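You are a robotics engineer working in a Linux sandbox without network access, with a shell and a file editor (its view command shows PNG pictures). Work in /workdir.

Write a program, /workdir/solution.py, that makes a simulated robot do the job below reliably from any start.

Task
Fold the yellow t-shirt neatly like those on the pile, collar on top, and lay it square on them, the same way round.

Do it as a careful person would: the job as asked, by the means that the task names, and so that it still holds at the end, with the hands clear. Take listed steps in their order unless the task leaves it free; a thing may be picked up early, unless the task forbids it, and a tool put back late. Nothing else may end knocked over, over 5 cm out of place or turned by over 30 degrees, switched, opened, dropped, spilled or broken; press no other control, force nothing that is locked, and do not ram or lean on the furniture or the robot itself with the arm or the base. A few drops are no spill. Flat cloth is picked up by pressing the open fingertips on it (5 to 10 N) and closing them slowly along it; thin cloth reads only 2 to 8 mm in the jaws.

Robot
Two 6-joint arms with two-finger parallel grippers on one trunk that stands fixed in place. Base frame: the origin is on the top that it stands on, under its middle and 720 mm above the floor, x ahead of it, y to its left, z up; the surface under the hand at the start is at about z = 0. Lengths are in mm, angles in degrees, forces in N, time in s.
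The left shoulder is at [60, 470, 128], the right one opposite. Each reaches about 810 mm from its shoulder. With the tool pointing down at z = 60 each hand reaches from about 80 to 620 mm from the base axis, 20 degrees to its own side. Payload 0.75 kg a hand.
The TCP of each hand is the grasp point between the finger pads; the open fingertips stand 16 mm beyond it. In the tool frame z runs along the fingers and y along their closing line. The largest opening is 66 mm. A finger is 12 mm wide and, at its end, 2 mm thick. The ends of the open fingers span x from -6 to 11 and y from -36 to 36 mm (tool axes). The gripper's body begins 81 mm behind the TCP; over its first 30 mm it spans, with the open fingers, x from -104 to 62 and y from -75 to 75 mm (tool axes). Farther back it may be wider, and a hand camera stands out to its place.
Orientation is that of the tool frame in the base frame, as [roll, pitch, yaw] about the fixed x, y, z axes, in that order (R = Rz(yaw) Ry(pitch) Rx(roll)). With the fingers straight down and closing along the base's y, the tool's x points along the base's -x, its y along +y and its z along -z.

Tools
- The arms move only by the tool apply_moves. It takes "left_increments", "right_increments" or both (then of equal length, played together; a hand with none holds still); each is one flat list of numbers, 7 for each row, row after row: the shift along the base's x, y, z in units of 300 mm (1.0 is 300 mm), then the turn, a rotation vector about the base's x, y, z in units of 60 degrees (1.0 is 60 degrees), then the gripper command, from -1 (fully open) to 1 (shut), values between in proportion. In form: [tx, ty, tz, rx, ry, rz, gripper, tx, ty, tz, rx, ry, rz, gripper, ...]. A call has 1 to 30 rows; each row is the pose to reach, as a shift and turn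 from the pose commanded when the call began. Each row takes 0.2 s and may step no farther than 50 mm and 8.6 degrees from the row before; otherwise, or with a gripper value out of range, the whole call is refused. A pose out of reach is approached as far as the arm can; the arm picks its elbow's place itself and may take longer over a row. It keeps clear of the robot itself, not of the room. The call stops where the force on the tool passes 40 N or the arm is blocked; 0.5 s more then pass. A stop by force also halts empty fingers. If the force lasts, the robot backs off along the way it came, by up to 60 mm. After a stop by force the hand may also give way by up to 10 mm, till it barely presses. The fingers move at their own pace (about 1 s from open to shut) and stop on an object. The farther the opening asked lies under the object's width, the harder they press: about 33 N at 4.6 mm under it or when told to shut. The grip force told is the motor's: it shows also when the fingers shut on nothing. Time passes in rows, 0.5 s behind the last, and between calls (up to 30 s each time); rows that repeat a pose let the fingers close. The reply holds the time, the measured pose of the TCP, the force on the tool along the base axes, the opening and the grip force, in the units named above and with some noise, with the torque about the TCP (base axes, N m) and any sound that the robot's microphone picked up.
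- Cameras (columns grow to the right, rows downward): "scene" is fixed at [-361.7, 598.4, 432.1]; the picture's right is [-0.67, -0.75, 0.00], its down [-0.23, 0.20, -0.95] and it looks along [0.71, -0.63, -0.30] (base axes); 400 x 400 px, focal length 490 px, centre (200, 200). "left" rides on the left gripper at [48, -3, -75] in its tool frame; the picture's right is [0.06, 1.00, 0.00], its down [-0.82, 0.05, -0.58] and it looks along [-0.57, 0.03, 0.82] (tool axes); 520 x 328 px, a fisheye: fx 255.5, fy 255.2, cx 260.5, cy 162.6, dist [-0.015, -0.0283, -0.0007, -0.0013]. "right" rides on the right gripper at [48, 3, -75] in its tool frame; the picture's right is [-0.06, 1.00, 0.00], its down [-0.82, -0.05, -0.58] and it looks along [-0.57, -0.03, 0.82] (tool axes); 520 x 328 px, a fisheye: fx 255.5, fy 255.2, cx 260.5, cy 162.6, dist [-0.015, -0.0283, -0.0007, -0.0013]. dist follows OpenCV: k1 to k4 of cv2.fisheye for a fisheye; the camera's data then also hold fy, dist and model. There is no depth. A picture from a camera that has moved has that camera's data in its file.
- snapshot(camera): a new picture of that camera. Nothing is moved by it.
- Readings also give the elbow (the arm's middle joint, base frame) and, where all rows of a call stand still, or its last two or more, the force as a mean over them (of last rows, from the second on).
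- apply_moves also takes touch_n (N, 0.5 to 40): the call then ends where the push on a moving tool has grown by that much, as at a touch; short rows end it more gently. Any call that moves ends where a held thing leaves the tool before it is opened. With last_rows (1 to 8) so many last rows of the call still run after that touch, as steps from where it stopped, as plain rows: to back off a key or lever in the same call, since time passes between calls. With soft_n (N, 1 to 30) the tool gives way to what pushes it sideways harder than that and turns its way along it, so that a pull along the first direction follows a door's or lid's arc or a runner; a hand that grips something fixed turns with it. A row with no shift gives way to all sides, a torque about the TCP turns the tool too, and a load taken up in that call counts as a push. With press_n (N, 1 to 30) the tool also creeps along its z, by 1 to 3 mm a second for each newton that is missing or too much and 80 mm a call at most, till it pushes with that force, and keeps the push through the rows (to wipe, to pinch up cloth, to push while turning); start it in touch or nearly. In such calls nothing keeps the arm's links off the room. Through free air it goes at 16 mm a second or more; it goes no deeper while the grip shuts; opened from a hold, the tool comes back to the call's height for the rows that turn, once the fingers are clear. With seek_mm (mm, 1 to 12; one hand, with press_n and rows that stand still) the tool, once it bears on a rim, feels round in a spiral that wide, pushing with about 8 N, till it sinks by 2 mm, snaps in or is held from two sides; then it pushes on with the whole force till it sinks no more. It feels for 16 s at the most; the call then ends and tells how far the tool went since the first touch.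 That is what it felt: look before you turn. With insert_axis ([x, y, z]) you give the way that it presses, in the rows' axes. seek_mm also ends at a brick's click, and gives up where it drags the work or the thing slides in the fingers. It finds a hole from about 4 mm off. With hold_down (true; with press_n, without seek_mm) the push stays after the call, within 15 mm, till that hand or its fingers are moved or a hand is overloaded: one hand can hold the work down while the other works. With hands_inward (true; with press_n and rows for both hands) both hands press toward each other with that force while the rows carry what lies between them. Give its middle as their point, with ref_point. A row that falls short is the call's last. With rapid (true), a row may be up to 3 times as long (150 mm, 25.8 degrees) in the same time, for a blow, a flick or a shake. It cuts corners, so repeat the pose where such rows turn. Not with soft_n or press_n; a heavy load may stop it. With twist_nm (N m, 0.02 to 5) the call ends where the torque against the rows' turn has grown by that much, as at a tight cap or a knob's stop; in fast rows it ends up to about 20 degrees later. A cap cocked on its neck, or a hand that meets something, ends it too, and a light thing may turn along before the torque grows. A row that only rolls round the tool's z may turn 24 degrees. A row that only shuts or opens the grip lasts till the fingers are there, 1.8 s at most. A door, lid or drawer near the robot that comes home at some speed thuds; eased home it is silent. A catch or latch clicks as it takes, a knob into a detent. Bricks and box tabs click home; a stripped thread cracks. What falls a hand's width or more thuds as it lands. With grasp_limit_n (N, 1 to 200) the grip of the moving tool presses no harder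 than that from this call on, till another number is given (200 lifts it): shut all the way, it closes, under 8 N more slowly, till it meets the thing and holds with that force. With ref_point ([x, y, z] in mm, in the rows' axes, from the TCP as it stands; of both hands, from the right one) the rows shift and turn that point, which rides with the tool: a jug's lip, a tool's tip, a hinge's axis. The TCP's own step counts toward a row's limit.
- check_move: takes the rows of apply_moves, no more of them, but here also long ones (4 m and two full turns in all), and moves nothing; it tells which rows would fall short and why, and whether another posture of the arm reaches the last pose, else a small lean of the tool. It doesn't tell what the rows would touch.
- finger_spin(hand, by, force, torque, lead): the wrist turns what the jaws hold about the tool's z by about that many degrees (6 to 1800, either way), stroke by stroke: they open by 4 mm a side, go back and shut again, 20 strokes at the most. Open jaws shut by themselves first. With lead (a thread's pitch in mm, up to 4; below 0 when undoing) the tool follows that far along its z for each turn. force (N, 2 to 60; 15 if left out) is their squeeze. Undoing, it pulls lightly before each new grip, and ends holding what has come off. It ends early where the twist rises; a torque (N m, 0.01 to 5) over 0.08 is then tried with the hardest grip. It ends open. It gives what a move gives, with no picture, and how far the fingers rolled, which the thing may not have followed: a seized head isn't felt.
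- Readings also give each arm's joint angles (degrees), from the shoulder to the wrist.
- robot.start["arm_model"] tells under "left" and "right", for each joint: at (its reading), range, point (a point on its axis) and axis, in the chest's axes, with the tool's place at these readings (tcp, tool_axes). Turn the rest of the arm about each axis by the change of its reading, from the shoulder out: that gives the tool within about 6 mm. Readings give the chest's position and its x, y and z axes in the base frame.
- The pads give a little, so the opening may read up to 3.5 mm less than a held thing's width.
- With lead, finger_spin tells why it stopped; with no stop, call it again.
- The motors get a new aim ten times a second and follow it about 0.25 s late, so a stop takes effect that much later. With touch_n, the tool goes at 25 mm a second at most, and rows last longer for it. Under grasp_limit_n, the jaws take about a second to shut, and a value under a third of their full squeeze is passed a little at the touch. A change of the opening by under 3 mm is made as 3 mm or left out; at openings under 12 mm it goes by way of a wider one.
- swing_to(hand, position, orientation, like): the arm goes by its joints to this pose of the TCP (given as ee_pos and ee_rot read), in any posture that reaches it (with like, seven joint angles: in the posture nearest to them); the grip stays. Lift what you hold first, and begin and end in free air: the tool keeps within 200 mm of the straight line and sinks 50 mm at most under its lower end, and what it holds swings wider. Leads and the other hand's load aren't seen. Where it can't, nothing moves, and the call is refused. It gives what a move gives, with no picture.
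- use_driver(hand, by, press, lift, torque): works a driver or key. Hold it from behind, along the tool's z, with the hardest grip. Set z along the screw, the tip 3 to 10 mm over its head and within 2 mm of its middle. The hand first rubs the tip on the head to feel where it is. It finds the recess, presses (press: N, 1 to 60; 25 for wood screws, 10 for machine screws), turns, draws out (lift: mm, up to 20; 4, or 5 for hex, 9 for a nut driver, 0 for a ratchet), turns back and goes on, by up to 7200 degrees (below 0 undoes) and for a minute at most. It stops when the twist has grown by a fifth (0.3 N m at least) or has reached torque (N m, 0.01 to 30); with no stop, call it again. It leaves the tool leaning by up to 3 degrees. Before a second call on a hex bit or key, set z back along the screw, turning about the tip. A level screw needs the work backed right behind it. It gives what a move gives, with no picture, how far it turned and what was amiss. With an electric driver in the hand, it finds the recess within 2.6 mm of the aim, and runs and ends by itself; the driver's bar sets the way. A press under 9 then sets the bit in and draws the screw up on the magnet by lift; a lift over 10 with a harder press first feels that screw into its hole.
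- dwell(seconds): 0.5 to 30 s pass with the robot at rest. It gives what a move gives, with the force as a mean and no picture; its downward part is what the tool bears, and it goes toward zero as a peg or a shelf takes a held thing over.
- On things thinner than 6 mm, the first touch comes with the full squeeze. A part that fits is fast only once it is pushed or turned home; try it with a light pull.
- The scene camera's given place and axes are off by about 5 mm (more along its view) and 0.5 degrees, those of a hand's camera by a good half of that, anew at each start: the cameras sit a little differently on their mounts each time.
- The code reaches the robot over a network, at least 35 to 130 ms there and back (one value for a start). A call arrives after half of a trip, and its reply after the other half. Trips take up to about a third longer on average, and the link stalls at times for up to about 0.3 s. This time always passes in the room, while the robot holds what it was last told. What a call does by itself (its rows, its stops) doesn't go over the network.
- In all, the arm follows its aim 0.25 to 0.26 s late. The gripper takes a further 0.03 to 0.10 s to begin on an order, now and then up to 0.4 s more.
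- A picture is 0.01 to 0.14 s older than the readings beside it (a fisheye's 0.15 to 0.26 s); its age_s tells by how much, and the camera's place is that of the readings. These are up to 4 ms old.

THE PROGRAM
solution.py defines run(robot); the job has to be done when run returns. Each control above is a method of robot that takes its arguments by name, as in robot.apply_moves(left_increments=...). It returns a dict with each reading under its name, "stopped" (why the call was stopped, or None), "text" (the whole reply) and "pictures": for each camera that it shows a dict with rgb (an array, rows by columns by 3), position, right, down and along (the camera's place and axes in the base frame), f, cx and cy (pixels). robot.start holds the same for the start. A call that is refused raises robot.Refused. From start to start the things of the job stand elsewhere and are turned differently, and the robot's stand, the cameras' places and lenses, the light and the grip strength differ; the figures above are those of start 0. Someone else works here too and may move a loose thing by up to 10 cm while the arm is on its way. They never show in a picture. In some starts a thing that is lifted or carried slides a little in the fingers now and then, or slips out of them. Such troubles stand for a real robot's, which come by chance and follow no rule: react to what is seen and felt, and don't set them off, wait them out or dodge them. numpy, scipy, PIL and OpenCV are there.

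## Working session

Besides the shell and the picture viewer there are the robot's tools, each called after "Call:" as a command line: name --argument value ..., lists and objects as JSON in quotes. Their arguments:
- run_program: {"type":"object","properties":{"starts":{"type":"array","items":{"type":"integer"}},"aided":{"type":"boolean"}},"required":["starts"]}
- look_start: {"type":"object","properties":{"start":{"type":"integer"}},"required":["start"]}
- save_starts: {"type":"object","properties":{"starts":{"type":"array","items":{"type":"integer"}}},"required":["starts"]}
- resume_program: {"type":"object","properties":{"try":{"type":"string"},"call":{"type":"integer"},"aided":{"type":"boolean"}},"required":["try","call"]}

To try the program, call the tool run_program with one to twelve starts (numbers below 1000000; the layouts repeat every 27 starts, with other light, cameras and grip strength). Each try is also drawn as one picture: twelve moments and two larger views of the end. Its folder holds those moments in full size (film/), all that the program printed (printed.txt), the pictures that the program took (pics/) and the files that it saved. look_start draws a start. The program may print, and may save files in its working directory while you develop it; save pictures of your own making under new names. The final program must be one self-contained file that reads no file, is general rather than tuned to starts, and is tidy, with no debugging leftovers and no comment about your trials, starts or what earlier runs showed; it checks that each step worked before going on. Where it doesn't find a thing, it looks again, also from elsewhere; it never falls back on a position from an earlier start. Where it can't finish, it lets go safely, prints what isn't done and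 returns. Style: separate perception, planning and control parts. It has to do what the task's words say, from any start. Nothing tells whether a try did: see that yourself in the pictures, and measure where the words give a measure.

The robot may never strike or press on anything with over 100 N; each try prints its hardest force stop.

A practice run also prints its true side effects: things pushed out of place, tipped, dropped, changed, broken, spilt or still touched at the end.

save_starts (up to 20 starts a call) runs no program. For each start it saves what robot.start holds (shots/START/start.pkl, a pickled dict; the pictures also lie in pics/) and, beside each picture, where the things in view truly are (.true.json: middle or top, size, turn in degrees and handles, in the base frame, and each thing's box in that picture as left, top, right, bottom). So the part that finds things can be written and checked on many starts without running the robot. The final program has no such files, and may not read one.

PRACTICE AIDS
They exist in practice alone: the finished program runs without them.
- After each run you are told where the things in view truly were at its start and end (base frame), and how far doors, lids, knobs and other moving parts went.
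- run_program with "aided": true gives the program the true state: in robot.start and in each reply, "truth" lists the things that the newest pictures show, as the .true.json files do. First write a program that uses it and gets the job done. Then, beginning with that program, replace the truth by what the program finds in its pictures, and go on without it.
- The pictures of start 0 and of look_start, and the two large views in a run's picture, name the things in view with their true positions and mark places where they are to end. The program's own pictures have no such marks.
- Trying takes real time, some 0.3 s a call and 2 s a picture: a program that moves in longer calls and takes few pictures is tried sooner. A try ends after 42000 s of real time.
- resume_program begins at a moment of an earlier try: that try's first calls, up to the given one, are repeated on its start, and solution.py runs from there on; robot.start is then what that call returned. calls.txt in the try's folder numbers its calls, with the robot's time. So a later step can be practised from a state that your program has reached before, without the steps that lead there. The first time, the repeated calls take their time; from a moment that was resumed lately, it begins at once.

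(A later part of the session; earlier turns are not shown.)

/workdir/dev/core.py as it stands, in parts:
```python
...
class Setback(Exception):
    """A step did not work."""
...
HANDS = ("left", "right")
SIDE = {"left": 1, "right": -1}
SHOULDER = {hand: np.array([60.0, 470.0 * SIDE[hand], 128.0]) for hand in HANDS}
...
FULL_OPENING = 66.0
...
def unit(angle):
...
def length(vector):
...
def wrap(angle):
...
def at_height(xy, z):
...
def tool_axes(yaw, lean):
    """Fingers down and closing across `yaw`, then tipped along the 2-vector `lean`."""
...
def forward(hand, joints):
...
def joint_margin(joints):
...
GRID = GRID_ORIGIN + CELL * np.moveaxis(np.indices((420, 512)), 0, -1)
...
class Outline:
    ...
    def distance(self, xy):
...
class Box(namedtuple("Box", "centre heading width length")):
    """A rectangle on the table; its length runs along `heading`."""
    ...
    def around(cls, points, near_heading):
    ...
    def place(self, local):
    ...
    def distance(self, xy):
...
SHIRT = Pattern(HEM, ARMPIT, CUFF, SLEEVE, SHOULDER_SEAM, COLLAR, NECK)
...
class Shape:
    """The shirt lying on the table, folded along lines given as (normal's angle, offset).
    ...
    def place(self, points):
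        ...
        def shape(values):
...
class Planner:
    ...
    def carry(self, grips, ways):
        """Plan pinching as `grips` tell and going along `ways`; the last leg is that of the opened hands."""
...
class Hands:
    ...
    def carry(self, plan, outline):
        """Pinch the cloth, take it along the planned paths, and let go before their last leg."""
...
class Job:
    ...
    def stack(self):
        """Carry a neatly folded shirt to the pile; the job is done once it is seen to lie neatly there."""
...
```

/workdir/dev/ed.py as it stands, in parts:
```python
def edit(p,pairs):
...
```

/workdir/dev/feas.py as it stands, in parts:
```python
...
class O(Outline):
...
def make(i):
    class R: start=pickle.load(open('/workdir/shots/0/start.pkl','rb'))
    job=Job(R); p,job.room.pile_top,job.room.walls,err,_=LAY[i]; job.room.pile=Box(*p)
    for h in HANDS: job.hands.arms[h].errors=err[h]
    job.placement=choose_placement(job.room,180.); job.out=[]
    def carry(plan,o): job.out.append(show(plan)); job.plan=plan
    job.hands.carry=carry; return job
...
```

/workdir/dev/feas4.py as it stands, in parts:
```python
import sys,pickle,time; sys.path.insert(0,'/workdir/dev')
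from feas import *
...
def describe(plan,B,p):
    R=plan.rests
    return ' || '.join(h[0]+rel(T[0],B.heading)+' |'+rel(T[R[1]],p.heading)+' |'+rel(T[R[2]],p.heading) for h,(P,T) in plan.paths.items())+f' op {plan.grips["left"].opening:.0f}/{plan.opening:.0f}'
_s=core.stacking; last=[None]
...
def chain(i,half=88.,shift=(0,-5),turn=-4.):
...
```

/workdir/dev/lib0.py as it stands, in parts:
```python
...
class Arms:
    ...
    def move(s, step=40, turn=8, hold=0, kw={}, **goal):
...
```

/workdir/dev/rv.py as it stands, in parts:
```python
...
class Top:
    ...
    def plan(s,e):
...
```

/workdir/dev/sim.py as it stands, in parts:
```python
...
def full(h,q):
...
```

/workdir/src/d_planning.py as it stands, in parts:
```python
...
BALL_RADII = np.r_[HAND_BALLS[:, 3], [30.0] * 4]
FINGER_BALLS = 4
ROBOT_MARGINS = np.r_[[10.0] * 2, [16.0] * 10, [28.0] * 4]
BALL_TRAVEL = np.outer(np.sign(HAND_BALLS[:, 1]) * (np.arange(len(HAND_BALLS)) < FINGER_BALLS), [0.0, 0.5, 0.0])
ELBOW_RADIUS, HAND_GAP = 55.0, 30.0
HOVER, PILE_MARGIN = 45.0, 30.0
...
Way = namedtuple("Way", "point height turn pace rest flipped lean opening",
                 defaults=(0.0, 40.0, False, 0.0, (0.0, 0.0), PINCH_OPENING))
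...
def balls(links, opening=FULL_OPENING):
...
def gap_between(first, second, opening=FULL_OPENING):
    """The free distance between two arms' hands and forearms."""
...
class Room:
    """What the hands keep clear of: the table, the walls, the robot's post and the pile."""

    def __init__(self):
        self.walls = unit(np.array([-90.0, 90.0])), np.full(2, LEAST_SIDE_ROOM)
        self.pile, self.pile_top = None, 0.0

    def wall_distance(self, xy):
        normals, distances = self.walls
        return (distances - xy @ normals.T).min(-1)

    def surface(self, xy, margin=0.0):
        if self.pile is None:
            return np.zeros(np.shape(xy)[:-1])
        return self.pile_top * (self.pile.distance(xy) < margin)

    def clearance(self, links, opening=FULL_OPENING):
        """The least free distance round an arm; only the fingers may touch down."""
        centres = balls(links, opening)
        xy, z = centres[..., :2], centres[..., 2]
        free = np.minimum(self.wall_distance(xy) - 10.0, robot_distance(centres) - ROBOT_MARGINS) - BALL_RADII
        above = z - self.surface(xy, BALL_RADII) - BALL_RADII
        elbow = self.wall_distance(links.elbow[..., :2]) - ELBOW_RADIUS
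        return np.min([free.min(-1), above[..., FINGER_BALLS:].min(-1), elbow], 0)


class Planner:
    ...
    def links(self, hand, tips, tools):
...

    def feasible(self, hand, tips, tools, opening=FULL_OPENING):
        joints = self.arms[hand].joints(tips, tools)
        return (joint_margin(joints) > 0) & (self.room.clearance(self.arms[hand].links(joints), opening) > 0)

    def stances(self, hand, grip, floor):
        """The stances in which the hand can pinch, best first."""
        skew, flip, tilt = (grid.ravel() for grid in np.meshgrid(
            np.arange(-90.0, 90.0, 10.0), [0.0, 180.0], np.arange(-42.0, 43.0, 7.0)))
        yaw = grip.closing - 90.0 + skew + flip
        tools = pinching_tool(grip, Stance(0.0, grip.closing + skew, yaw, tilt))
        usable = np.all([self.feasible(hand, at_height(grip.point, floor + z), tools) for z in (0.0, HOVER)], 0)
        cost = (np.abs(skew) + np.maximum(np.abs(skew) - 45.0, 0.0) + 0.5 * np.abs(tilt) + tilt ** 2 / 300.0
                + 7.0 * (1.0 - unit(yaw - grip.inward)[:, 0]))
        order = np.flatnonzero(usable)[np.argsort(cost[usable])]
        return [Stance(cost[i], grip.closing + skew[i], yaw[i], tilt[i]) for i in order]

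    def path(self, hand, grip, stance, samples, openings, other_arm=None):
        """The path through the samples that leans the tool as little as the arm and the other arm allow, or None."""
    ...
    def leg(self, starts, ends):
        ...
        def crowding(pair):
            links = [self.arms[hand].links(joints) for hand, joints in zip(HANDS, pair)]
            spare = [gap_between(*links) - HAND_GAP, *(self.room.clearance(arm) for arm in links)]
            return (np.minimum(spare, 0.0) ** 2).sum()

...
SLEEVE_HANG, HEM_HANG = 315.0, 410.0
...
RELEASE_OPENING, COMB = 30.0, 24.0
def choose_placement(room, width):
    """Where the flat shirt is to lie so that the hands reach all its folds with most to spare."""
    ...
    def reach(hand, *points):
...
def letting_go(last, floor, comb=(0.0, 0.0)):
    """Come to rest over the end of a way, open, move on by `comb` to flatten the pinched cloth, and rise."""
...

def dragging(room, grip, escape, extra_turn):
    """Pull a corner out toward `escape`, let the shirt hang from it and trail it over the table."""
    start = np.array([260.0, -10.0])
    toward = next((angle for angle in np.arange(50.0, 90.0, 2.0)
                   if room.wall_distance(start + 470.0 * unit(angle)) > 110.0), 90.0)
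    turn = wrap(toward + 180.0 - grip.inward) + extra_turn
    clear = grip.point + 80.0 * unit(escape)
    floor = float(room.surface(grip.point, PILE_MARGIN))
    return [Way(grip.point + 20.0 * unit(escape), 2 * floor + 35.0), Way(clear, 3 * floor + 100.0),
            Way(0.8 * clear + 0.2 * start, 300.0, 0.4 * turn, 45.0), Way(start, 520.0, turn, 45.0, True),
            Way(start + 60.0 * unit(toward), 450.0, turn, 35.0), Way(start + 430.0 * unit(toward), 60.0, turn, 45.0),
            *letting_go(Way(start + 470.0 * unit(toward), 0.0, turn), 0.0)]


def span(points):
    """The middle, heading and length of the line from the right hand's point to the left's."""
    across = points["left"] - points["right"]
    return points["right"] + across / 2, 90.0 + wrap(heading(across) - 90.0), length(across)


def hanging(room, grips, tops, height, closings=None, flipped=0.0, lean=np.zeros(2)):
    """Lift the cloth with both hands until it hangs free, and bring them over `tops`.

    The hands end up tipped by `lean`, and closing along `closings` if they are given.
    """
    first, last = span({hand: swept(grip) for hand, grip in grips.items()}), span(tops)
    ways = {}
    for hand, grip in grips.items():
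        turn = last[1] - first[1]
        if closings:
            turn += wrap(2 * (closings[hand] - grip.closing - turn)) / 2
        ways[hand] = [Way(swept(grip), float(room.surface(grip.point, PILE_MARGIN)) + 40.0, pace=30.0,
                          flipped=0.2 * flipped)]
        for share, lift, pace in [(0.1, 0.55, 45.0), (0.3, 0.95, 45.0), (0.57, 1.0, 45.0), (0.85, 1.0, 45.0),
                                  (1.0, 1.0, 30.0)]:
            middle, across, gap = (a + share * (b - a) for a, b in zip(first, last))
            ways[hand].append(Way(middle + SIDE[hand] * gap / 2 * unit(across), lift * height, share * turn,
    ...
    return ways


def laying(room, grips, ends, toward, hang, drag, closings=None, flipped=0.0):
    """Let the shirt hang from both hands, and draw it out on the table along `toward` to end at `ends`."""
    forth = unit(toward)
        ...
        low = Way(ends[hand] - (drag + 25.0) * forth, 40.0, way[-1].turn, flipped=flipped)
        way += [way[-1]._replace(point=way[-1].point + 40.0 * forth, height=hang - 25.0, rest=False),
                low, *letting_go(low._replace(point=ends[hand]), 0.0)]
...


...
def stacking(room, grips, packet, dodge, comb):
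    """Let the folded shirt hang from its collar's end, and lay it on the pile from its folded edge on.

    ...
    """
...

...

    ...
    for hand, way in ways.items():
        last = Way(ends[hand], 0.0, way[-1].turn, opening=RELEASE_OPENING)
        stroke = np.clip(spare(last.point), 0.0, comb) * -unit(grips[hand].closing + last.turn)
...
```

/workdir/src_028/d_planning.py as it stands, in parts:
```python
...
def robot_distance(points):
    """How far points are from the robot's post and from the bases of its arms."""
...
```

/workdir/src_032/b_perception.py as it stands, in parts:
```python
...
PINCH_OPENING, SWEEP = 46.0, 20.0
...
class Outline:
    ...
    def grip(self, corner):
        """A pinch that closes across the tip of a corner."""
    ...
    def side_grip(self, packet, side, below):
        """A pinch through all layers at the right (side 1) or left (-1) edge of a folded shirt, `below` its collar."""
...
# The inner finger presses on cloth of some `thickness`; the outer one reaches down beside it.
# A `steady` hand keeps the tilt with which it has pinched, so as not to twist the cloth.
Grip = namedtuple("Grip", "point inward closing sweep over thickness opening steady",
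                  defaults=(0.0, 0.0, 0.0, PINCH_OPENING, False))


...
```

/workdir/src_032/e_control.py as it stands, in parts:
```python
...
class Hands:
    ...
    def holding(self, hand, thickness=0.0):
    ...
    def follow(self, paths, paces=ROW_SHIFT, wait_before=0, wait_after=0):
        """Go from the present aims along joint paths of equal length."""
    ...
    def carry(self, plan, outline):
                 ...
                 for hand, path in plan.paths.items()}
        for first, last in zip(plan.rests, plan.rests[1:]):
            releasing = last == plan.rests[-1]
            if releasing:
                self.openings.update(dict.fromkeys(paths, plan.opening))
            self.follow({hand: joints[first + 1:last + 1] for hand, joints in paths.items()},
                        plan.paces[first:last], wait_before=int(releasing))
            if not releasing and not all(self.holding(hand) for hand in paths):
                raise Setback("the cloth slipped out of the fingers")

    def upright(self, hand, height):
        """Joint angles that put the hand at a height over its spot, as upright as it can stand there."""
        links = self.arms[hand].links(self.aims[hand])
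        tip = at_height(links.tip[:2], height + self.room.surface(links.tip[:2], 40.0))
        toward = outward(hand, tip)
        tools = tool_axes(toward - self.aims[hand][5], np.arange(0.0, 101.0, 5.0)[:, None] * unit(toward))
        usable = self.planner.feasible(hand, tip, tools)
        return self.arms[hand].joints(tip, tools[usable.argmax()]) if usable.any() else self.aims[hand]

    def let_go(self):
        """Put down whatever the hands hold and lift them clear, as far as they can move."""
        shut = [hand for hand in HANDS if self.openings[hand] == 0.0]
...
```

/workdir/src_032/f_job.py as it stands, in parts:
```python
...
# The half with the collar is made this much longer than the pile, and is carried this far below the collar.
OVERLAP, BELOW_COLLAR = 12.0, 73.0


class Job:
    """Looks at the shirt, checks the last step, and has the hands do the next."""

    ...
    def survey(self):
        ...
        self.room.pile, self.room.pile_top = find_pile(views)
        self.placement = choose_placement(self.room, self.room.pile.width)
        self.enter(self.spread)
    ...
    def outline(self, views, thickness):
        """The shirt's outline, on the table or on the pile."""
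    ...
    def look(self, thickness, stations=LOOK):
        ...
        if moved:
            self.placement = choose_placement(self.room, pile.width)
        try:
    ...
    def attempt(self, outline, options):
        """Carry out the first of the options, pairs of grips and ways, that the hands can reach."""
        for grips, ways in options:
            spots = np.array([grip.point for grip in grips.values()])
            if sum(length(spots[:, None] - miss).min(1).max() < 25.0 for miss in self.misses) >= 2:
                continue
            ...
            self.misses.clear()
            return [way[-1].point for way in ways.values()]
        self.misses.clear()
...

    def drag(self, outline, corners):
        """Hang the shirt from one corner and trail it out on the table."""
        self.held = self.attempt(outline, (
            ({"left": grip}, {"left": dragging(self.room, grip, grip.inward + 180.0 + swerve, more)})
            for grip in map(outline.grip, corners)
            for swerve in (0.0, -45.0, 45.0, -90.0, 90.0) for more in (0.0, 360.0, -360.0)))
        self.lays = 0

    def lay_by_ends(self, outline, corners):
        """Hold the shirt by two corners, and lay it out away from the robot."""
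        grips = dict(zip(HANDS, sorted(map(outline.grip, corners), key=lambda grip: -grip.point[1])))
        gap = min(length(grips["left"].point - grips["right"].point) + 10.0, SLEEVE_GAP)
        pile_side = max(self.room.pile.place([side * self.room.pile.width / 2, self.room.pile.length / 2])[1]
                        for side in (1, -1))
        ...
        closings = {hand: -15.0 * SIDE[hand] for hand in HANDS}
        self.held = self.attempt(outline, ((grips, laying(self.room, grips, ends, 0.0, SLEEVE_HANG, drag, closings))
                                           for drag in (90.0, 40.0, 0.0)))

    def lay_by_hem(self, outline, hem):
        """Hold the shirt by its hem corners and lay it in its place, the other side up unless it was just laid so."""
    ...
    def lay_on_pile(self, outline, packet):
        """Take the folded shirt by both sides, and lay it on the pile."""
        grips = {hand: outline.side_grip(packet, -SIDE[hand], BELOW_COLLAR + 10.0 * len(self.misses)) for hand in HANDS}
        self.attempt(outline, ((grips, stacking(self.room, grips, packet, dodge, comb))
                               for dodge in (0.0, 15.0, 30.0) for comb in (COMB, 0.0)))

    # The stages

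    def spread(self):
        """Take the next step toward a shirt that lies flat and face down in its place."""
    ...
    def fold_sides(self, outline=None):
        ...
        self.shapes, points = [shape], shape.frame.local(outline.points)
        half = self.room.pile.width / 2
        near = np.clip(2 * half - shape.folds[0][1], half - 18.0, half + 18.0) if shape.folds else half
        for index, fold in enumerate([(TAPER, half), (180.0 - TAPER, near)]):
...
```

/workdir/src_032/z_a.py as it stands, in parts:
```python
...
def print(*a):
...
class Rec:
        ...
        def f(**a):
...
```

```bash
cd /workdir/runs/032_start61; ls; head -c 1500 calls.txt; echo; ls pics | head -12; ls pics | wc -l; f=$(ls pics/*left*.json | sed -n 3p); cat $f; ls film; df -h /workdir | tail -1
```

```text
calls.txt
film
film.png
log.txt
pics
printed.txt
rec.pkl
solution.py
1 4.4 s apply_moves
2 4.5 s snapshot
3 4.6 s snapshot
4 7.0 s apply_moves
5 7.1 s snapshot
6 7.2 s snapshot
7 9.8 s apply_moves
8 9.9 s snapshot
9 10.0 s snapshot
10 12.0 s apply_moves
11 12.1 s snapshot
12 12.2 s snapshot
13 15.2 s apply_moves
14 15.3 s snapshot
15 15.4 s snapshot
16 18.2 s apply_moves
17 18.3 s snapshot
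18 18.4 s snapshot
19 21.5 s apply_moves
20 21.5 s snapshot
21 21.6 s snapshot
22 25.5 s apply_moves
23 25.6 s snapshot
24 25.7 s snapshot
25 29.5 s apply_moves
26 29.6 s snapshot
27 29.7 s snapshot
28 33.2 s apply_moves
29 33.2 s snapshot
30 33.4 s snapshot
31 34.2 s swing_to
32 35.1 s swing_to
33 49.8 s apply_moves
34 53.0 s apply_moves
35 53.1 s snapshot
36 53.2 s snapshot
37 55.6 s apply_moves
38 55.7 s snapshot
39 55.8 s snapshot
40 58.5 s apply_moves
41 58.5 s snapshot
42 58.6 s snapshot
43 65.0 s apply_moves
44 65.1 s snapshot
45 66.3 s apply_moves
46 68.1 s apply_moves
47 68.2 s snapshot
48 72.5 s apply_moves
49 72.6 s snapshot
50 77.0 s apply_moves
51 77.1 s snapshot
52 79.3 s apply_moves
53 79.4 s snapshot
54 84.2 s apply_moves
55 87.5 s apply_moves
56 87.6 s snapshot
57 87.8 s snapshot
58 90.2 s apply_moves
59 90.3 s snapshot
60 90.4 s snapshot
61 93.0 s apply_moves
62 93.1 s snapshot
63 93.2 s snapshot
64 98.9 s apply_moves
65 101.7 s apply_moves
66 101.8 s snapshot
67 101.9 s snapshot
68 103.1 s apply_moves
69 103.9 s apply_moves
70 109.5 s apply_moves
71 109.6 s snapshot
72 113.3 s apply_moves
73 113.4 s snapshot
74 117.4 s apply_moves
75 117.5
000_left.json
000_left.png
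000_right.json
000_right.png
000_scene.json
000_scene.png
002_left.json
002_left.png
003_right.json
003_right.png
006_left.json
006_left.png
658
{"position": [213.5, 158.4, 399.1], "right": [-0.9897, -0.0806, -0.119], "down": [-0.1214, 0.9121, 0.3916], "along": [0.0771, 0.4019, -0.9125], "f": 255.5, "cx": 260.5, "cy": 162.6, "fy": 255.2, "dist": [-0.015, -0.0283, -0.0007, -0.0013], "model": "fisheye", "age_s": 0.219}00_0s.png
01_109s.png
02_187s.png
03_288s.png
04_334s.png
05_413s.png
06_461s.png
07_494s.png
08_526s.png
09_536s.png
10_574s.png
11_617s.png
/dev/vda        252G   21G   61G  26% /
```

```bash
cd /workdir/dev; cp -r ../src ../src_032b; cat > /tmp/e1.py <<'EOF'
import sys; sys.path.insert(0,'/workdir/dev')
from ed import edit
edit('b_perception.py',[
('''# A `steady` hand keeps the tilt with which it has pinched, so as not to twist the cloth.
Grip = namedtuple("Grip", "point inward closing sweep over thickness opening steady",
                  defaults=(0.0, 0.0, 0.0, PINCH_OPENING, False))''',
'''# A `steady` hand keeps the tilt with which it has pinched, so as not to twist the cloth.
# Where the arm needs it, the fingers may close askew by up to `skew`.
Grip = namedtuple("Grip", "point inward closing sweep over thickness opening steady skew",
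                  defaults=(0.0, 0.0, 0.0, PINCH_OPENING, False, 90.0))'''),
])
edit('d_planning.py',[
('ROBOT_MARGINS = np.r_[[10.0] * 2, [16.0] * 10, [28.0] * 4]','ROBOT_MARGINS = np.r_[[10.0] * 2, [15.0] * 10, [24.0] * 4]'),
("the table, the walls, the robot's post and the pile.","the table, the walls and the pile."),
('''        free = np.minimum(self.wall_distance(xy) - 10.0, robot_distance(centres) - ROBOT_MARGINS) - BALL_RADII
''','''        free = self.wall_distance(xy) - 10.0 - BALL_RADII
'''),
(('    def feasible(self','    def stances('),
'''    def clearance(self, hand, joints, opening=FULL_OPENING):
        """The least free distance round an arm. The robot keeps off its own body by the joints as they are read."""
        body = robot_distance(balls(forward(hand, joints), opening)) - BALL_RADII - ROBOT_MARGINS
        return np.minimum(body.min(-1), self.room.clearance(self.arms[hand].links(joints), opening))

    def feasible(self, hand, tips, tools, opening=FULL_OPENING):
        joints = self.arms[hand].joints(tips, tools)
        return (joint_margin(joints) > 0) & (self.clearance(hand, joints, opening) > 0)

'''),
('''        usable = np.all([self.feasible(hand, at_height(grip.point, floor + z), tools) for z in (0.0, HOVER)], 0)
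''','''        usable = np.all([self.feasible(hand, at_height(grip.point, floor + z), tools) for z in (0.0, HOVER)], 0)
        usable &= np.abs(skew) <= grip.skew
'''),
('''            spare = [gap_between(*links) - HAND_GAP, *(self.room.clearance(arm) for arm in links)]
''','''            spare = [gap_between(*links) - HAND_GAP, *map(self.clearance, HANDS, pair)]
'''),
(('def dragging(','def span('),
'''def dragging(room, grip, escape, extra_turn, trail):
    """Pull a corner out toward `escape`, let the shirt hang from it and draw it `trail` far over the table."""
    start = np.array([260.0, -10.0])
    toward = next((angle for angle in np.arange(50.0, 90.0, 2.0)
                   if room.wall_distance(start + trail * unit(angle)) > 110.0), 90.0)
    turn, forth = wrap(toward + 180.0 - grip.inward) + extra_turn, unit(toward)
    clear = grip.point + 80.0 * unit(escape)
    floor = float(room.surface(grip.point, PILE_MARGIN))
    return [Way(grip.point + 20.0 * unit(escape), 2 * floor + 35.0), Way(clear, 3 * floor + 100.0),
            Way(0.8 * clear + 0.2 * start, 300.0, 0.4 * turn, 45.0), Way(start, 520.0, turn, 45.0, True),
            Way(start + 60.0 * forth, 450.0, turn, 35.0), Way(start + (trail - 40.0) * forth, 60.0, turn, 45.0),
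            *letting_go(Way(start + trail * forth, 0.0, turn), 0.0)]


'''),
('''                                  (1.0, 1.0, 30.0)]:''','''                                  (1.0, 1.0, 20.0)]:'''),
('point=way[-1].point + 40.0 * forth, height=hang - 25.0, rest=False','point=way[-1].point + 45.0 * forth, height=hang - 13.0, rest=False'),
])
edit('e_control.py',[
(('        for first, last in zip(plan.rests, plan.rests[1:]):','    def let_go('),
'''        try:
            for first, last in zip(plan.rests, plan.rests[1:]):
                releasing = last == plan.rests[-1]
                if releasing:
                    self.openings.update(dict.fromkeys(paths, plan.opening))
                self.follow({hand: joints[first + 1:last + 1] for hand, joints in paths.items()},
                            plan.paces[first:last], wait_before=int(releasing))
                if not releasing and not all(self.holding(hand) for hand in paths):
                    raise Setback("the cloth slipped out of the fingers")
        except Setback:
            self.take_back(paths)
            raise

    def take_back(self, paths):
        """Return the cloth that the hands still hold the way it came."""
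        if any(self.openings[hand] == 0.0 and self.holding(hand) for hand in paths):
            reached = sum(length(joints - self.aims[hand]) for hand, joints in paths.items()).argmin()
            self.follow({hand: joints[reached:0:-1] for hand, joints in paths.items()}, 35.0)

'''),
(('''        """Put down whatever the hands hold and lift them clear''','''        rises ='''),
'''        """Open the hands and lift them clear, as far as they can move."""
        self.openings.update({hand: PINCH_OPENING for hand in HANDS if self.openings[hand] == 0.0})
'''),
])
edit('f_job.py',[
(('    def drag(self','    def lay_by_ends('),
'''    def drag(self, outline, corners):
        """Hang the shirt from one corner and trail it out on the table.

        From where the left hand cannot get at it well, the right hand only fetches it to the middle.
        """
        aside = length(outline.centre - SHOULDER["right"][:2]) < 400.0 and not self.room.surface(outline.centre)
        ends = self.attempt(outline, (
            ({hand: grip}, {hand: dragging(self.room, grip, grip.inward + 180.0 + swerve, more, TRAILS[hand])})
            for hand in (HANDS[::-1] if aside else HANDS) for grip in map(outline.grip, corners)
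            for swerve in (0.0, -45.0, 45.0, -90.0, 90.0) for more in (0.0, 360.0, -360.0)))
        self.held, self.lays = [] if "right" in ends else [ends["left"]], 0

'''),
('return [way[-1].point for way in ways.values()]','return {hand: way[-1].point for hand, way in ways.items()}'),
('''        """Carry out the first of the options, pairs of grips and ways, that the hands can reach."""''',
 '''        """Carry out the first of the options, pairs of grips and ways, that the hands can reach.

        Returns where the hands have let go.
        """'''),
('''        self.held = self.attempt(outline, ((grips, laying(self.room, grips, ends, 0.0, SLEEVE_HANG, drag, closings))
                                           for drag in (90.0, 40.0, 0.0)))
''','''        self.attempt(outline, ((grips, laying(self.room, grips, ends, 0.0, SLEEVE_HANG, drag, closings))
                               for drag in (90.0, 40.0, 0.0)))
        self.held = list(ends.values())
'''),
(('        grips = {hand: outline.side_grip(','    # The stages'),
'''        grips = {hand: outline.side_grip(packet, -SIDE[hand], BELOW_COLLAR + 10.0 * len(self.misses)) for hand in HANDS}
        self.attempt(outline, (({hand: grip._replace(skew=skew) for hand, grip in grips.items()},
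                                stacking(self.room, grips, packet, dodge, comb))
                               for skew in (10.0, 30.0, 90.0) for dodge in (0.0, 15.0, 30.0, 45.0)
                               for comb in (COMB, 0.0)))

'''),
('''OVERLAP, BELOW_COLLAR = 12.0, 73.0
''','''OVERLAP, BELOW_COLLAR = 12.0, 73.0
# Folded in half, the strip bulges by this much.
BULGE = 8.0
TRAILS = {"left": 470.0, "right": 170.0}
'''),
('half = self.room.pile.width / 2\n','half = (self.room.pile.width - BULGE) / 2\n'),
('choose_placement(self.room, self.room.pile.width)','choose_placement(self.room, self.room.pile.width - BULGE)'),
('choose_placement(self.room, pile.width)','choose_placement(self.room, pile.width - BULGE)'),
])
EOF
python3 /tmp/e1.py; sed -i 's/choose_placement(job.room,180.)/choose_placement(job.room,172.)/' feas.py; python3 build.py; 
python3 - <<'EOF'
s=open('/workdir/dev/feas4.py').read()
s=s.replace("f' op {plan.grips[\"left\"].opening:.0f}/{plan.opening:.0f}'","f' sk{plan.grips[\"left\"].skew:.0f}'")
open('/workdir/dev/feas4.py','w').write(s)
EOF
time python3 feas4.py "range(27)" "(93.,)"
```

```text
 0 l  12  11 -11 |  -4  42 -12 |   9  20 -12 || r -22  -5   8 | -22  -5   8 | -22  -5   8 sk10 [0, 24] 1s
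 1 l  -1   8 -10 | -18  32  -5 |  -6  17 -10 || r  33 -14  13 |  14   9   9 |  31 -13  12 sk10 [0, 24] 2s
 2 l  19  12 -12 |  22  21 -14 |  21  16 -13 || r -15  -6   9 | -15  -6   9 | -15  -6   9 sk10 [0, 24] 1s
 3 l  12  11 -11 |   3  39 -14 |  10  22 -13 || r -22  -5   8 | -22  -5   8 | -22  -5   8 sk10 [0, 24] 2s
 4 l  12  11 -11 |  11  36 -16 |  13  21 -13 || r -22  -5   8 | -22  -5   8 | -22  -5   8 sk10 [0, 24] 2s
 5 l   7   9  -1 |   7  14  -1 |   7   9  -1 || r  33 -14  13 |  30 -18  14 |  32 -18  14 sk10 [0, 24] 2s
 6 l  12  11 -11 |  12  16 -12 |  12  11 -11 || r -22  -5   8 | -22  -5   8 | -22  -5   8 sk10 [0, 24] 1s
 7 l  -1   8 -10 |  -1  33 -11 |   3  38 -14 || r  33 -14  13 |  33 -14  13 |  24   5   8 sk10 [0, 0] 4s
 8 l  12  11 -11 |  12  36 -16 |  14  25 -14 || r -22  -5   8 | -22  -5   8 | -22  -5   8 sk10 [0, 24] 1s
 9 l  19  12 -12 |  21  21 -14 |  21  16 -13 || r -15  -6   9 | -15  -6   9 | -16  -4   9 sk10 [0, 24] 1s
10 l  -1   8 -10 | -11  31  -8 |  -2  12 -10 || r  33 -14  13 |  33 -14  13 |  32 -13  12 sk10 [0, 24] 2s
11 l  -1   8 -10 | -13  35  -7 |  -5  23 -10 || r  33 -14  13 |  21   7   8 |  28 -10  11 sk10 [0, 24] 2s
12 l  19  12 -12 |  21  26 -15 |  22  21 -14 || r -15  -6   9 | -15  -3   9 | -22   7  11 sk10 [0, 24] 1s
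13 l  12  11 -11 |  13  16 -12 |  12  11 -11 || r -22  -5   8 | -22  -5   8 | -22  -5   8 sk10 [0, 24] 1s
14 UNREACHABLE 24s
15 l  26  13 -12 |  28  22 -15 |  30  21 -15 || r  -8  -7   9 |  -8   1  10 | -11  -3  10 sk10 [0, 24] 1s
16 l  12  11 -11 |  11  26 -13 |  12  12 -11 || r -22  -5   8 | -22  -5   8 | -22  -5   8 sk10 [0, 24] 1s
17 l  -1   8 -10 |  -3  28 -11 |  -0  18 -10 || r  33 -14  13 |  33 -14  13 |  32  -9  11 sk10 [0, 24] 2s
18 l  12  11 -11 |   9  31 -14 |  12  16 -12 || r -22  -5   8 | -22  -5   8 | -22  -5   8 sk10 [0, 24] 2s
19 l  -1   8 -10 |  -4  28 -10 |  -1  13 -10 || r  33 -14  13 |  33 -14  13 |  32 -11  12 sk10 [0, 24] 2s
20 l  12  11 -11 |  14  20 -13 |  14  15 -12 || r -22  -5   8 | -21  -2   9 | -23   0   9 sk10 [0, 24] 1s
21 l  12  11 -11 |  -1  36 -12 |  15  25 -14 || r -29  -3   8 | -44  -3   6 | -29  11  12 sk10 [15, 24] 3s
22 l   5  10 -11 |   6  35 -14 |  10  34 -15 || r -21  -8  -2 | -12   9   1 | -26  17   4 sk10 [0, 24] 2s
23 l  12  11 -11 |   9  41 -17 |  13  26 -14 || r -22  -5   8 | -22  -5   8 | -22  -5   8 sk10 [0, 24] 1s
24 l  12  11 -11 |  14  20 -13 |  14  15 -12 || r -22  -5   8 | -22  -5   8 | -24  -0   9 sk10 [0, 24] 1s
25 l  -1   8 -10 |  -5  33 -10 |  -1  23 -11 || r  23 -17  22 |  23 -17  22 |  19  -7  20 sk10 [0, 24] 2s
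26 l  -1   8 -10 | -17  33  -6 |  -6  18 -10 || r  33 -14  13 |  15   9   9 |  31 -13  12 sk10 [0, 24] 2s
real	0m39.167s
user	1m14.686s
sys	0m0.997s
```

```bash
cd /workdir/dev; cat > /tmp/d14.py <<'EOF'
import sys; sys.path.insert(0,'/workdir/dev')
from feas4 import *
np.set_printoptions(precision=0,suppress=True,linewidth=200)
for m in ([10,15,24],[10,12,24],[10,15,18],[6,15,24],[4,10,15],[0,5,10]):
    core.ROBOT_MARGINS[:]=np.r_[[m[0]]*2,[m[1]]*10,[m[2]]*4]
    print(m,chain(14,93.),flush=True)
EOF
python3 /tmp/d14.py; grep -n "ROBOT_MARGIN\|robot_distance" ../src_032/d_planning.py
```

```text
[10, 15, 24] 14 UNREACHABLE 24s
[10, 12, 24] 14 UNREACHABLE 25s
[10, 15, 18] 14 l  10   4  29 | -32  22  31 |  11   9  29 || r  23 -17  22 | -19 -13  18 |  23 -17  22 sk90 [45, 24] 25s
[6, 15, 24] 14 UNREACHABLE 25s
[4, 10, 15] 14 l  10   4  29 | -32  22  31 |  11   7  29 || r  23 -17  22 | -19 -13  18 |  23 -17  22 sk90 [45, 24] 25s
[0, 5, 10] 14 l  11   2  39 | -18  17  40 |  12  12  40 || r  17 -15  22 | -13 -15  19 |  17 -15  22 sk90 [30, 24] 21s
80:        free = np.minimum(self.wall_distance(xy), robot_distance(centres)) - BALL_RADII - 10.0
355:        return robot_distance(at_height(point, room.pile_top)) - 22.0 - RELEASE_OPENING / 2
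```

```bash
cd /workdir/dev; cat > /tmp/d14.py <<'EOF'
import sys; sys.path.insert(0,'/workdir/dev')
from feas4 import *
np.set_printoptions(precision=0,suppress=True,linewidth=200)
i=int(sys.argv[1])
job=make(i); f=job.placement.frame; print(f,job.room.pile)
g=Shape(f.place([0,105]),f.heading-4,[(1.,93.),(179.,93.),(90.,-10.)])
o=O(g.distance(GRID,SHIRT)<0); B=Box.around(o.points,f.heading-180); print(B)
grips={h:o.side_grip(B,-SIDE[h],BELOW_COLLAR)._replace(skew=10.) for h in HANDS}
P=job.hands.planner
for h in HANDS:
    print(h,grips[h].point,[(round(wrap(s.closing-grips[h].closing)),round(wrap(s.yaw-B.heading)),round(s.tilt)) for s in P.stances(h,grips[h],4.5)])
for dodge in (0,30,45,60):
    W=stacking(job.room,grips,B,dodge,24.)
    for h in HANDS:
        ok=[]
        for s in P.stances(h,grips[h],4.5):
            try:
                old=P.stances; P.stances=lambda *a:[s]; P.carry({h:grips[h]},{h:W[h]}); ok.append((round(wrap(s.closing-grips[h].closing)),round(wrap(s.yaw-B.heading)),round(s.tilt)))
            except Unreachable: pass
            P.stances=old
        print(dodge,h,ok)
    print([ (w.point.round(),round(w.height)) for w in W['left'][5:]])
# best clearance at the key points, for free lean
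for pt,z in [(W['left'][-3].point,55),(W['left'][5].point,200),(stacking(job.room,grips,B,30,24.)['left'][5].point,200)]:
  for yaw in (-11.,169.):
    L=np.stack(np.meshgrid(np.arange(-45,46,15.),np.arange(-60,1,15.),indexing='ij'),-1)
    T=tool_axes(np.full(L.shape[:2],yaw),L); q=job.hands.arms['left'].joints(at_height(pt,z),T)
    c=robot_distance(balls(forward('left',q),30.))-BALL_RADII-core.ROBOT_MARGINS
    print(pt,z,yaw); 
    for a in range(L.shape[0]): print('  fwd',L[a,0,0],' '.join(f'{c[a,b].min():4.0f}({c[a,b].argmin():2d}){"j" if joint_margin(q[a,b])<0 else " "}' for b in range(L.shape[1])))
EOF
python3 /tmp/d14.py 14
```

```text
Box(centre=array([296.,   4.]), heading=np.float64(90.0), width=0.0, length=0.0) Box(centre=array([  -7., -174.]), heading=-10.528030395507812, width=np.float64(180.38225107494654), length=np.float64(218.3403950481067))
Box(centre=array([288., -10.]), heading=np.float64(-93.97640991210938), width=np.float64(193.02697041467206), length=np.float64(218.04533198067188))
left [360. -53.] [(0, -10, 21), (0, 170, -21), (0, -10, 28), (10, -180, -14), (10, 0, 14), (0, 170, -28), (0, -10, 35), (10, -180, -21), (10, 0, 21), (0, 170, -35), (-10, -20, 28), (0, -10, 42), (10, 0, 28), (10, -180, -28), (0, 170, -42), (-10, 160, -28), (-10, -20, 35), (10, -180, -35), (10, 0, 35), (-10, 160, -35), (-10, -20, 42), (10, -180, -42), (10, 0, 42), (-10, 160, -42)]
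right [210. -39.] [(0, 10, 0), (0, -170, 0), (0, 10, 7), (0, 10, -7), (0, -170, -7), (0, -170, 7), (0, 10, 14), (0, 10, -14), (10, 20, 0), (0, -170, -14), (0, -170, 14), (-10, -180, 0), (0, 10, 21), (0, 10, -21), (10, 20, -7), (10, 20, 7), (10, -160, 0), (0, -170, 21), (0, -170, -21), (-10, -180, -7), (-10, -180, 7), (10, 20, 14), (10, 20, -14), (0, 10, -28), (0, 10, 28), (10, -160, -7), (10, -160, 7), (-10, -180, -14), (-10, -180, 14), (0, -170, -28), (0, -170, 28), (10, 20, -21), (10, 20, 21), (10, -160, -14), (10, -160, 14), (0, 10, 35), (-10, -180, -21), (-10, -180, 21), (0, -170, -35), (10, 20, -28), (10, 20, 28), (10, -160, -21), (10, -160, 21), (0, 10, 42), (0, 10, -42), (-10, -180, -28), (-10, -180, 28), (0, -170, -42), (0, -170, 42), (10, -160, 28), (10, -160, -28), (10, 20, -35), (10, 20, 35), (-10, -180, -35), (10, -160, 35), (10, -160, -35), (10, 20, 42), (10, 20, -42), (10, -160, -42), (10, -160, 42)]
0 left []
0 right [(0, 10, 0), (0, -170, 0), (0, 10, 7), (0, 10, -7), (0, -170, -7), (0, -170, 7), (0, 10, 14), (0, 10, -14), (10, 20, 0), (0, -170, -14), (0, -170, 14), (-10, -180, 0), (0, 10, 21), (0, 10, -21), (10, 20, -7), (10, 20, 7), (10, -160, 0), (0, -170, 21), (0, -170, -21), (-10, -180, -7), (-10, -180, 7), (10, 20, 14), (10, 20, -14), (0, 10, -28), (0, 10, 28), (10, -160, -7), (10, -160, 7), (-10, -180, -14), (-10, -180, 14), (0, -170, -28), (0, -170, 28), (10, 20, -21), (10, 20, 21), (10, -160, -14), (10, -160, 14), (0, 10, 35), (-10, -180, -21), (-10, -180, 21), (0, -170, -35), (10, 20, -28), (10, 20, 28), (10, -160, -21), (10, -160, 21), (0, 10, 42), (0, 10, -42), (-10, -180, -28), (-10, -180, 28), (0, -170, -42), (0, -170, 42), (10, -160, 28), (10, -160, -28), (10, 20, -35), (10, 20, 35), (-10, -180, -35), (10, -160, 35), (10, -160, -35), (10, 20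, 42), (10, 20, -42), (10, -160, -42), (10, -160, 42)]
[(array([ -67., -106.]), 198), (array([ -67., -106.]), 178), (array([ -46., -110.]), 149), (array([  -7., -117.]), 115), (array([  25., -123.]), 83), (array([  45., -126.]), 58), (array([  53., -104.]), 58), (array([  53., -104.]), 113)]
30 left []
30 right [(0, 10, 0), (0, -170, 0), (0, 10, 7), (0, 10, -7), (0, -170, -7), (0, -170, 7), (0, 10, 14), (0, 10, -14), (10, 20, 0), (0, -170, -14), (0, -170, 14), (-10, -180, 0), (0, 10, 21), (0, 10, -21), (10, 20, -7), (10, 20, 7), (10, -160, 0), (0, -170, 21), (0, -170, -21), (-10, -180, -7), (-10, -180, 7), (10, 20, 14), (10, 20, -14), (0, 10, -28), (0, 10, 28), (10, -160, -7), (10, -160, 7), (-10, -180, -14), (-10, -180, 14), (0, -170, -28), (0, -170, 28), (10, 20, -21), (10, 20, 21), (10, -160, -14), (10, -160, 14), (0, 10, 35), (-10, -180, -21), (-10, -180, 21), (0, -170, -35), (10, 20, -28), (10, 20, 28), (10, -160, -21), (10, -160, 21), (0, 10, 42), (0, 10, -42), (-10, -180, -28), (-10, -180, 28), (0, -170, -42), (0, -170, 42), (10, -160, 28), (10, -160, -28), (10, 20, -35), (10, 20, 35), (-10, -180, -35), (10, -160, 35), (10, -160, -35), (10, 20, 42), (10, 20, -42), (10, -160, -42), (10, -160, 42)]
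[(array([ -25., -114.]), 198), (array([ -25., -114.]), 178), (array([ -25., -114.]), 149), (array([  -7., -117.]), 115), (array([  25., -123.]), 83), (array([  45., -126.]), 58), (array([  53., -104.]), 58), (array([  53., -104.]), 113)]
45 left []
45 right [(0, 10, 0), (0, -170, 0), (0, 10, 7), (0, 10, -7), (0, -170, -7), (0, -170, 7), (0, 10, 14), (0, 10, -14), (10, 20, 0), (0, -170, -14), (0, -170, 14), (-10, -180, 0), (0, 10, 21), (0, 10, -21), (10, 20, -7), (10, 20, 7), (10, -160, 0), (0, -170, 21), (0, -170, -21), (-10, -180, -7), (-10, -180, 7), (10, 20, 14), (10, 20, -14), (0, 10, -28), (0, 10, 28), (10, -160, -7), (10, -160, 7), (-10, -180, -14), (-10, -180, 14), (0, -170, -28), (0, -170, 28), (10, 20, -21), (10, 20, 21), (10, -160, -14), (10, -160, 14), (0, 10, 35), (-10, -180, -21), (-10, -180, 21), (0, -170, -35), (10, 20, -28), (10, 20, 28), (10, -160, -21), (10, -160, 21), (0, 10, 42), (0, 10, -42), (-10, -180, -28), (-10, -180, 28), (0, -170, -42), (0, -170, 42), (10, -160, 28), (10, -160, -28), (10, 20, -35), (10, 20, 35), (-10, -180, -35), (10, -160, 35), (10, -160, -35), (10, 20, 42), (10, 20, -42), (10, -160, -42), (10, -160, 42)]
[(array([  -4., -117.]), 198), (array([  -4., -117.]), 178), (array([  -4., -117.]), 149), (array([  -4., -117.]), 115), (array([  25., -123.]), 83), (array([  45., -126.]), 58), (array([  53., -104.]), 58), (array([  53., -104.]), 113)]
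60 left []
60 right [(0, 10, 0), (0, -170, 0), (0, 10, 7), (0, 10, -7), (0, -170, -7), (0, -170, 7), (0, 10, 14), (0, 10, -14), (10, 20, 0), (0, -170, -14), (0, -170, 14), (-10, -180, 0), (0, 10, 21), (0, 10, -21), (10, 20, -7), (10, 20, 7), (10, -160, 0), (0, -170, 21), (0, -170, -21), (-10, -180, -7), (-10, -180, 7), (10, 20, 14), (10, 20, -14), (0, 10, -28), (0, 10, 28), (10, -160, -7), (10, -160, 7), (-10, -180, -14), (-10, -180, 14), (0, -170, -28), (0, -170, 28), (10, 20, -21), (10, 20, 21), (10, -160, -14), (10, -160, 14), (0, 10, 35), (-10, -180, -21), (-10, -180, 21), (0, -170, -35), (10, 20, -28), (10, 20, 28), (10, -160, -21), (10, -160, 21), (0, 10, 42), (0, 10, -42), (-10, -180, -28), (-10, -180, 28), (0, -170, -42), (0, -170, 42), (10, -160, 28), (10, -160, -28), (10, 20, -35), (10, 20, 35), (-10, -180, -35), (10, -160, 35), (10, -160, -35), (10, 20, 42), (10, 20, -42), (10, -160, -42), (10, -160, 42)]
[(array([  17., -121.]), 198), (array([  17., -121.]), 178), (array([  17., -121.]), 149), (array([  17., -121.]), 115), (array([  25., -123.]), 83), (array([  45., -126.]), 58), (array([  53., -104.]), 58), (array([  53., -104.]), 113)]
[  45. -126.] 55 -11.0
  fwd -45.0  -11( 7)     8( 7)    30( 3)    44( 3)    35( 1)j
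  fwd -30.0  -29( 7)    -3( 7)    20( 6)    38( 6)    39( 1)j
  fwd -15.0  -33( 7)    -9( 7)     4( 6)    27( 6)    40( 3)j
  fwd 0.0  -37( 7)j  -30( 6)    -8( 6)    18( 6)    16(14)j
  fwd 15.0  -49(10)   -42(10)   -33(11)   -22(12)   -27(14)j
  fwd 30.0  -55(10)j  -52(10)   -58(12)   -63(13)   -58(14)j
  fwd 45.0  -55( 9)j  -41( 6)   -34( 6)   -32(13)   -32(14)j
[  45. -126.] 55 169.0
  fwd -45.0  -23( 8)     8( 8)    30( 2)    44( 2)    35( 0)j
  fwd -30.0  -31( 8)   -14( 8)    10( 8)    38( 4)    39( 0)j
  fwd -15.0  -63( 8)   -42( 8)   -14( 8)    18( 8)    40( 2)j
  fwd 0.0  -52( 9)j  -38( 8)   -17( 8)    13( 8)    16(14)j
  fwd 15.0  -52( 9)   -42(10)   -33(11)   -22(12)   -27(14)j
  fwd 30.0  -55(10)   -52(10)   -58(12)   -63(13)   -58(14)j
  fwd 45.0  -49( 4)   -41( 4)   -34( 4)   -32(13)   -32(14)j
[  17. -121.] 200 -11.0
  fwd -45.0   28( 7)    47( 7)    66( 3)    77( 3)    45( 1)j
  fwd -30.0    9( 7)    28( 7)    47( 7)    68( 7)j   41( 1)j
  fwd -15.0   -9( 7)     9( 7)    29( 7)    51( 7)j   32( 7)j
  fwd 0.0  -22( 7)j   -5( 7)    16( 7)    30(13)j   15( 7)j
  fwd 15.0  -32(10)   -28(10)   -22(11)   -18(13)j  -17(13)j
  fwd 30.0  -60(10)   -60(10)   -52(11)   -57(13)j  -59(13)j
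  fwd 45.0  -59( 9)   -47( 6)   -35( 6)   -34(13)j  -44(13)j
[  17. -121.] 200 169.0
  fwd -45.0   15( 8)j   33( 8)    53( 8)    76( 8)    45( 0)j
  fwd -30.0  -14( 8)     1( 8)    22( 8)    47( 8)j   40( 8)j
  fwd -15.0  -46( 8)   -31( 8)    -7( 8)    22( 8)j   11( 8)j
  fwd 0.0  -58( 8)j  -47( 8)   -21( 8)     8( 8)j   -7( 8)j
  fwd 15.0  -64( 9)   -43( 9)   -22(11)   -18(13)j  -17(13)j
  fwd 30.0  -60(10)   -60(10)   -52(11)   -57(13)j  -59(13)j
  fwd 45.0  -51( 4)   -47( 4)   -35( 4)   -34(13)j  -44(13)j
[ -25. -114.] 200 -11.0
  fwd -45.0  -14( 7)     6( 7)    27( 7)    43( 3)    34( 3)j
  fwd -30.0  -31( 7)   -11( 7)    11( 7)    36( 7)    23( 3)j
  fwd -15.0  -39( 7)j  -22( 7)     0( 7)    18( 6)    11( 3)j
  fwd 0.0  -41( 6)   -31( 6)   -19( 6)    -4(12)j   -9( 6)j
  fwd 15.0  -56( 6)   -71(10)   -62(11)   -55(12)j  -46(13)j
  fwd 30.0  -64( 9)   -50( 6)   -43( 6)   -39(12)j  -54( 6)j
  fwd 45.0  -61( 8)   -46( 8)   -23( 6)   -24( 6)j  -40( 6)j
[ -25. -114.] 200 169.0
  fwd -45.0  -23( 8)j  -10( 8)    11( 8)    37( 8)    34( 2)j
  fwd -30.0  -47( 8)   -41( 8)   -18( 8)    13( 8)    16( 8)j
  fwd -15.0  -46( 8)j  -58( 8)   -34( 8)    -1( 8)    -5( 8)j
  fwd 0.0  -56( 9)   -57( 9)   -27( 9)    -4(12)j   -9( 4)j
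  fwd 15.0  -56( 4)   -71(10)   -62(11)   -55(12)j  -46(13)j
  fwd 30.0  -47( 4)   -50( 4)   -43( 4)   -39(12)j  -54( 4)j
  fwd 45.0  -31( 7)   -28( 4)   -23( 4)   -24( 4)j  -40( 4)j
```

```bash
cd /workdir/dev; cat > /tmp/e2.py <<'EOF'
import sys; sys.path.insert(0,'/workdir/dev')
from ed import edit
edit('d_planning.py',[
('last = Way(ends[hand], 0.0, way[-1].turn, opening=RELEASE_OPENING)','last = Way(ends[hand], 0.0, way[-1].turn, lean=min(20.0 - dodge, 0.0) * forth, opening=RELEASE_OPENING)'),
])
edit('f_job.py',[('for dodge in (0.0, 15.0, 30.0, 45.0)','for dodge in (0.0, 15.0, 30.0, 45.0, 55.0)')])
EOF
python3 /tmp/e2.py; python3 build.py; for a in "(93.,)" "(93.,(0,-25),-10.)" "(100.,(15,10),4.)" "(88.,(-15,-15),-8.)"; do python3 feas4.py "[14,5,21,22,7,17]" "$a"; done
```

```text
14 l  14   9  -1 | -15  18   3 |   4   9  -0 || r  39 -14  13 |  10 -16  12 |  29 -15  13 sk10 [30, 24] 4s
 5 l   7   9  -1 |   7  14  -1 |   7   9  -1 || r  33 -14  13 |  30 -18  14 |  32 -18  14 sk10 [0, 24] 2s
21 l  12  11 -11 |  -1  36 -12 |  15  25 -14 || r -29  -3   8 | -44  -3   6 | -29  11  12 sk10 [15, 24] 3s
22 l   5  10 -11 |   6  35 -14 |  10  34 -15 || r -21  -8  -2 | -12   9   1 | -26  17   4 sk10 [0, 24] 2s
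 7 l  -1   8 -10 |  -1  33 -11 |   3  38 -14 || r  33 -14  13 |  33 -14  13 |  24   5   8 sk10 [0, 0] 4s
17 l  -1   8 -10 |  -3  28 -11 |  -0  18 -10 || r  33 -14  13 |  33 -14  13 |  32  -9  11 sk10 [0, 24] 2s
14 l  26  13 -12 | -18  18  -7 |   1  13 -10 || r  -8  -7   9 | -53  -6   3 | -33  -7   6 sk10 [45, 24] 3s
 5 l  19  12 -12 |   5  17 -11 |  19  12 -12 || r -22  -5   8 | -37  -4   7 | -22  -5   8 sk10 [15, 24] 2s
21 l  12  11 -11 |  -1  36 -12 |  15  25 -14 || r -22  -5   8 | -33   2   9 | -23  10  11 sk10 [15, 24] 2s
22 l   7   9  -1 |   8  33  -3 |  11  28  -3 || r -43  -1   7 | -41   2   8 | -45  28  20 sk10 [0, 24] 2s
 7 l  12  11 -11 |  12  31 -15 |  14  25 -14 || r -29  -3   8 | -29  -3   8 | -34   8  11 sk10 [0, 0] 3s
17 l  12  11 -11 |  -3  31 -11 |  13  16 -12 || r -29  -3   8 | -44  -3   6 | -30   6  10 sk10 [15, 24] 3s
14 l  12  11 -11 | -17  16  -8 |   2  11 -10 || r -15  -6   9 | -45  -5   5 | -25  -6   8 sk10 [30, 24] 3s
 5 l   5  10 -11 |   5  10 -11 |   5  10 -11 || r  26 -13  12 |  23 -17  13 |  25 -18  13 sk10 [0, 24] 1s
21 l  12  11 -11 |  -2  31 -11 |  15  30 -15 || r -22  -5   8 | -30   6  10 | -22  18  13 sk10 [15, 24] 3s
22 l   5  10 -11 |   6  30 -13 |   9  29 -14 || r -29  -3   8 | -22   9  11 | -33  23  16 sk10 [0, 24] 2s
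 7 l  -1   8 -10 |  -1  28 -11 |   3  33 -13 || r  26 -13  12 |  26 -13  12 |  18   7   9 sk10 [0, 0] 4s
17 l  -1   8 -10 |  -3  28 -11 |  -0  18 -10 || r -36  -2   7 | -36  -2   7 | -38  16  14 sk10 [0, 24] 2s
14 l  17  15 -22 | -13  20 -19 |   7  15 -21 || r -21  -8  -2 | -53 -11  -6 | -32 -13  -4 sk10 [30, 24] 4s
 5 l  23  17 -22 |   8  18 -22 |  23  17 -22 || r  -8  -7   9 | -26 -11   7 |  -9 -12   9 sk10 [15, 24] 3s
21 l  12  11 -11 |  -1  36 -12 |  14  25 -14 || r -43  -1   7 | -58  -1   5 | -43  12  12 sk10 [15, 24] 4s
22 l  19  12 -12 |   6  37 -14 |  22  31 -17 || r -14  -9  -1 | -22   8   2 | -17  13   2 sk10 [15, 24] 7s
 7 l  12  11 -11 |  12  31 -15 |  14  21 -13 || r -43  -1   7 | -43  -1   7 | -50  19  16 sk10 [0, 24] 2s
17 l   0   9   0 |  -1  29   0 |   1  19  -0 || r  33 -14  13 |  33 -14  13 |  32  -9  11 sk10 [0, 24] 2s
```

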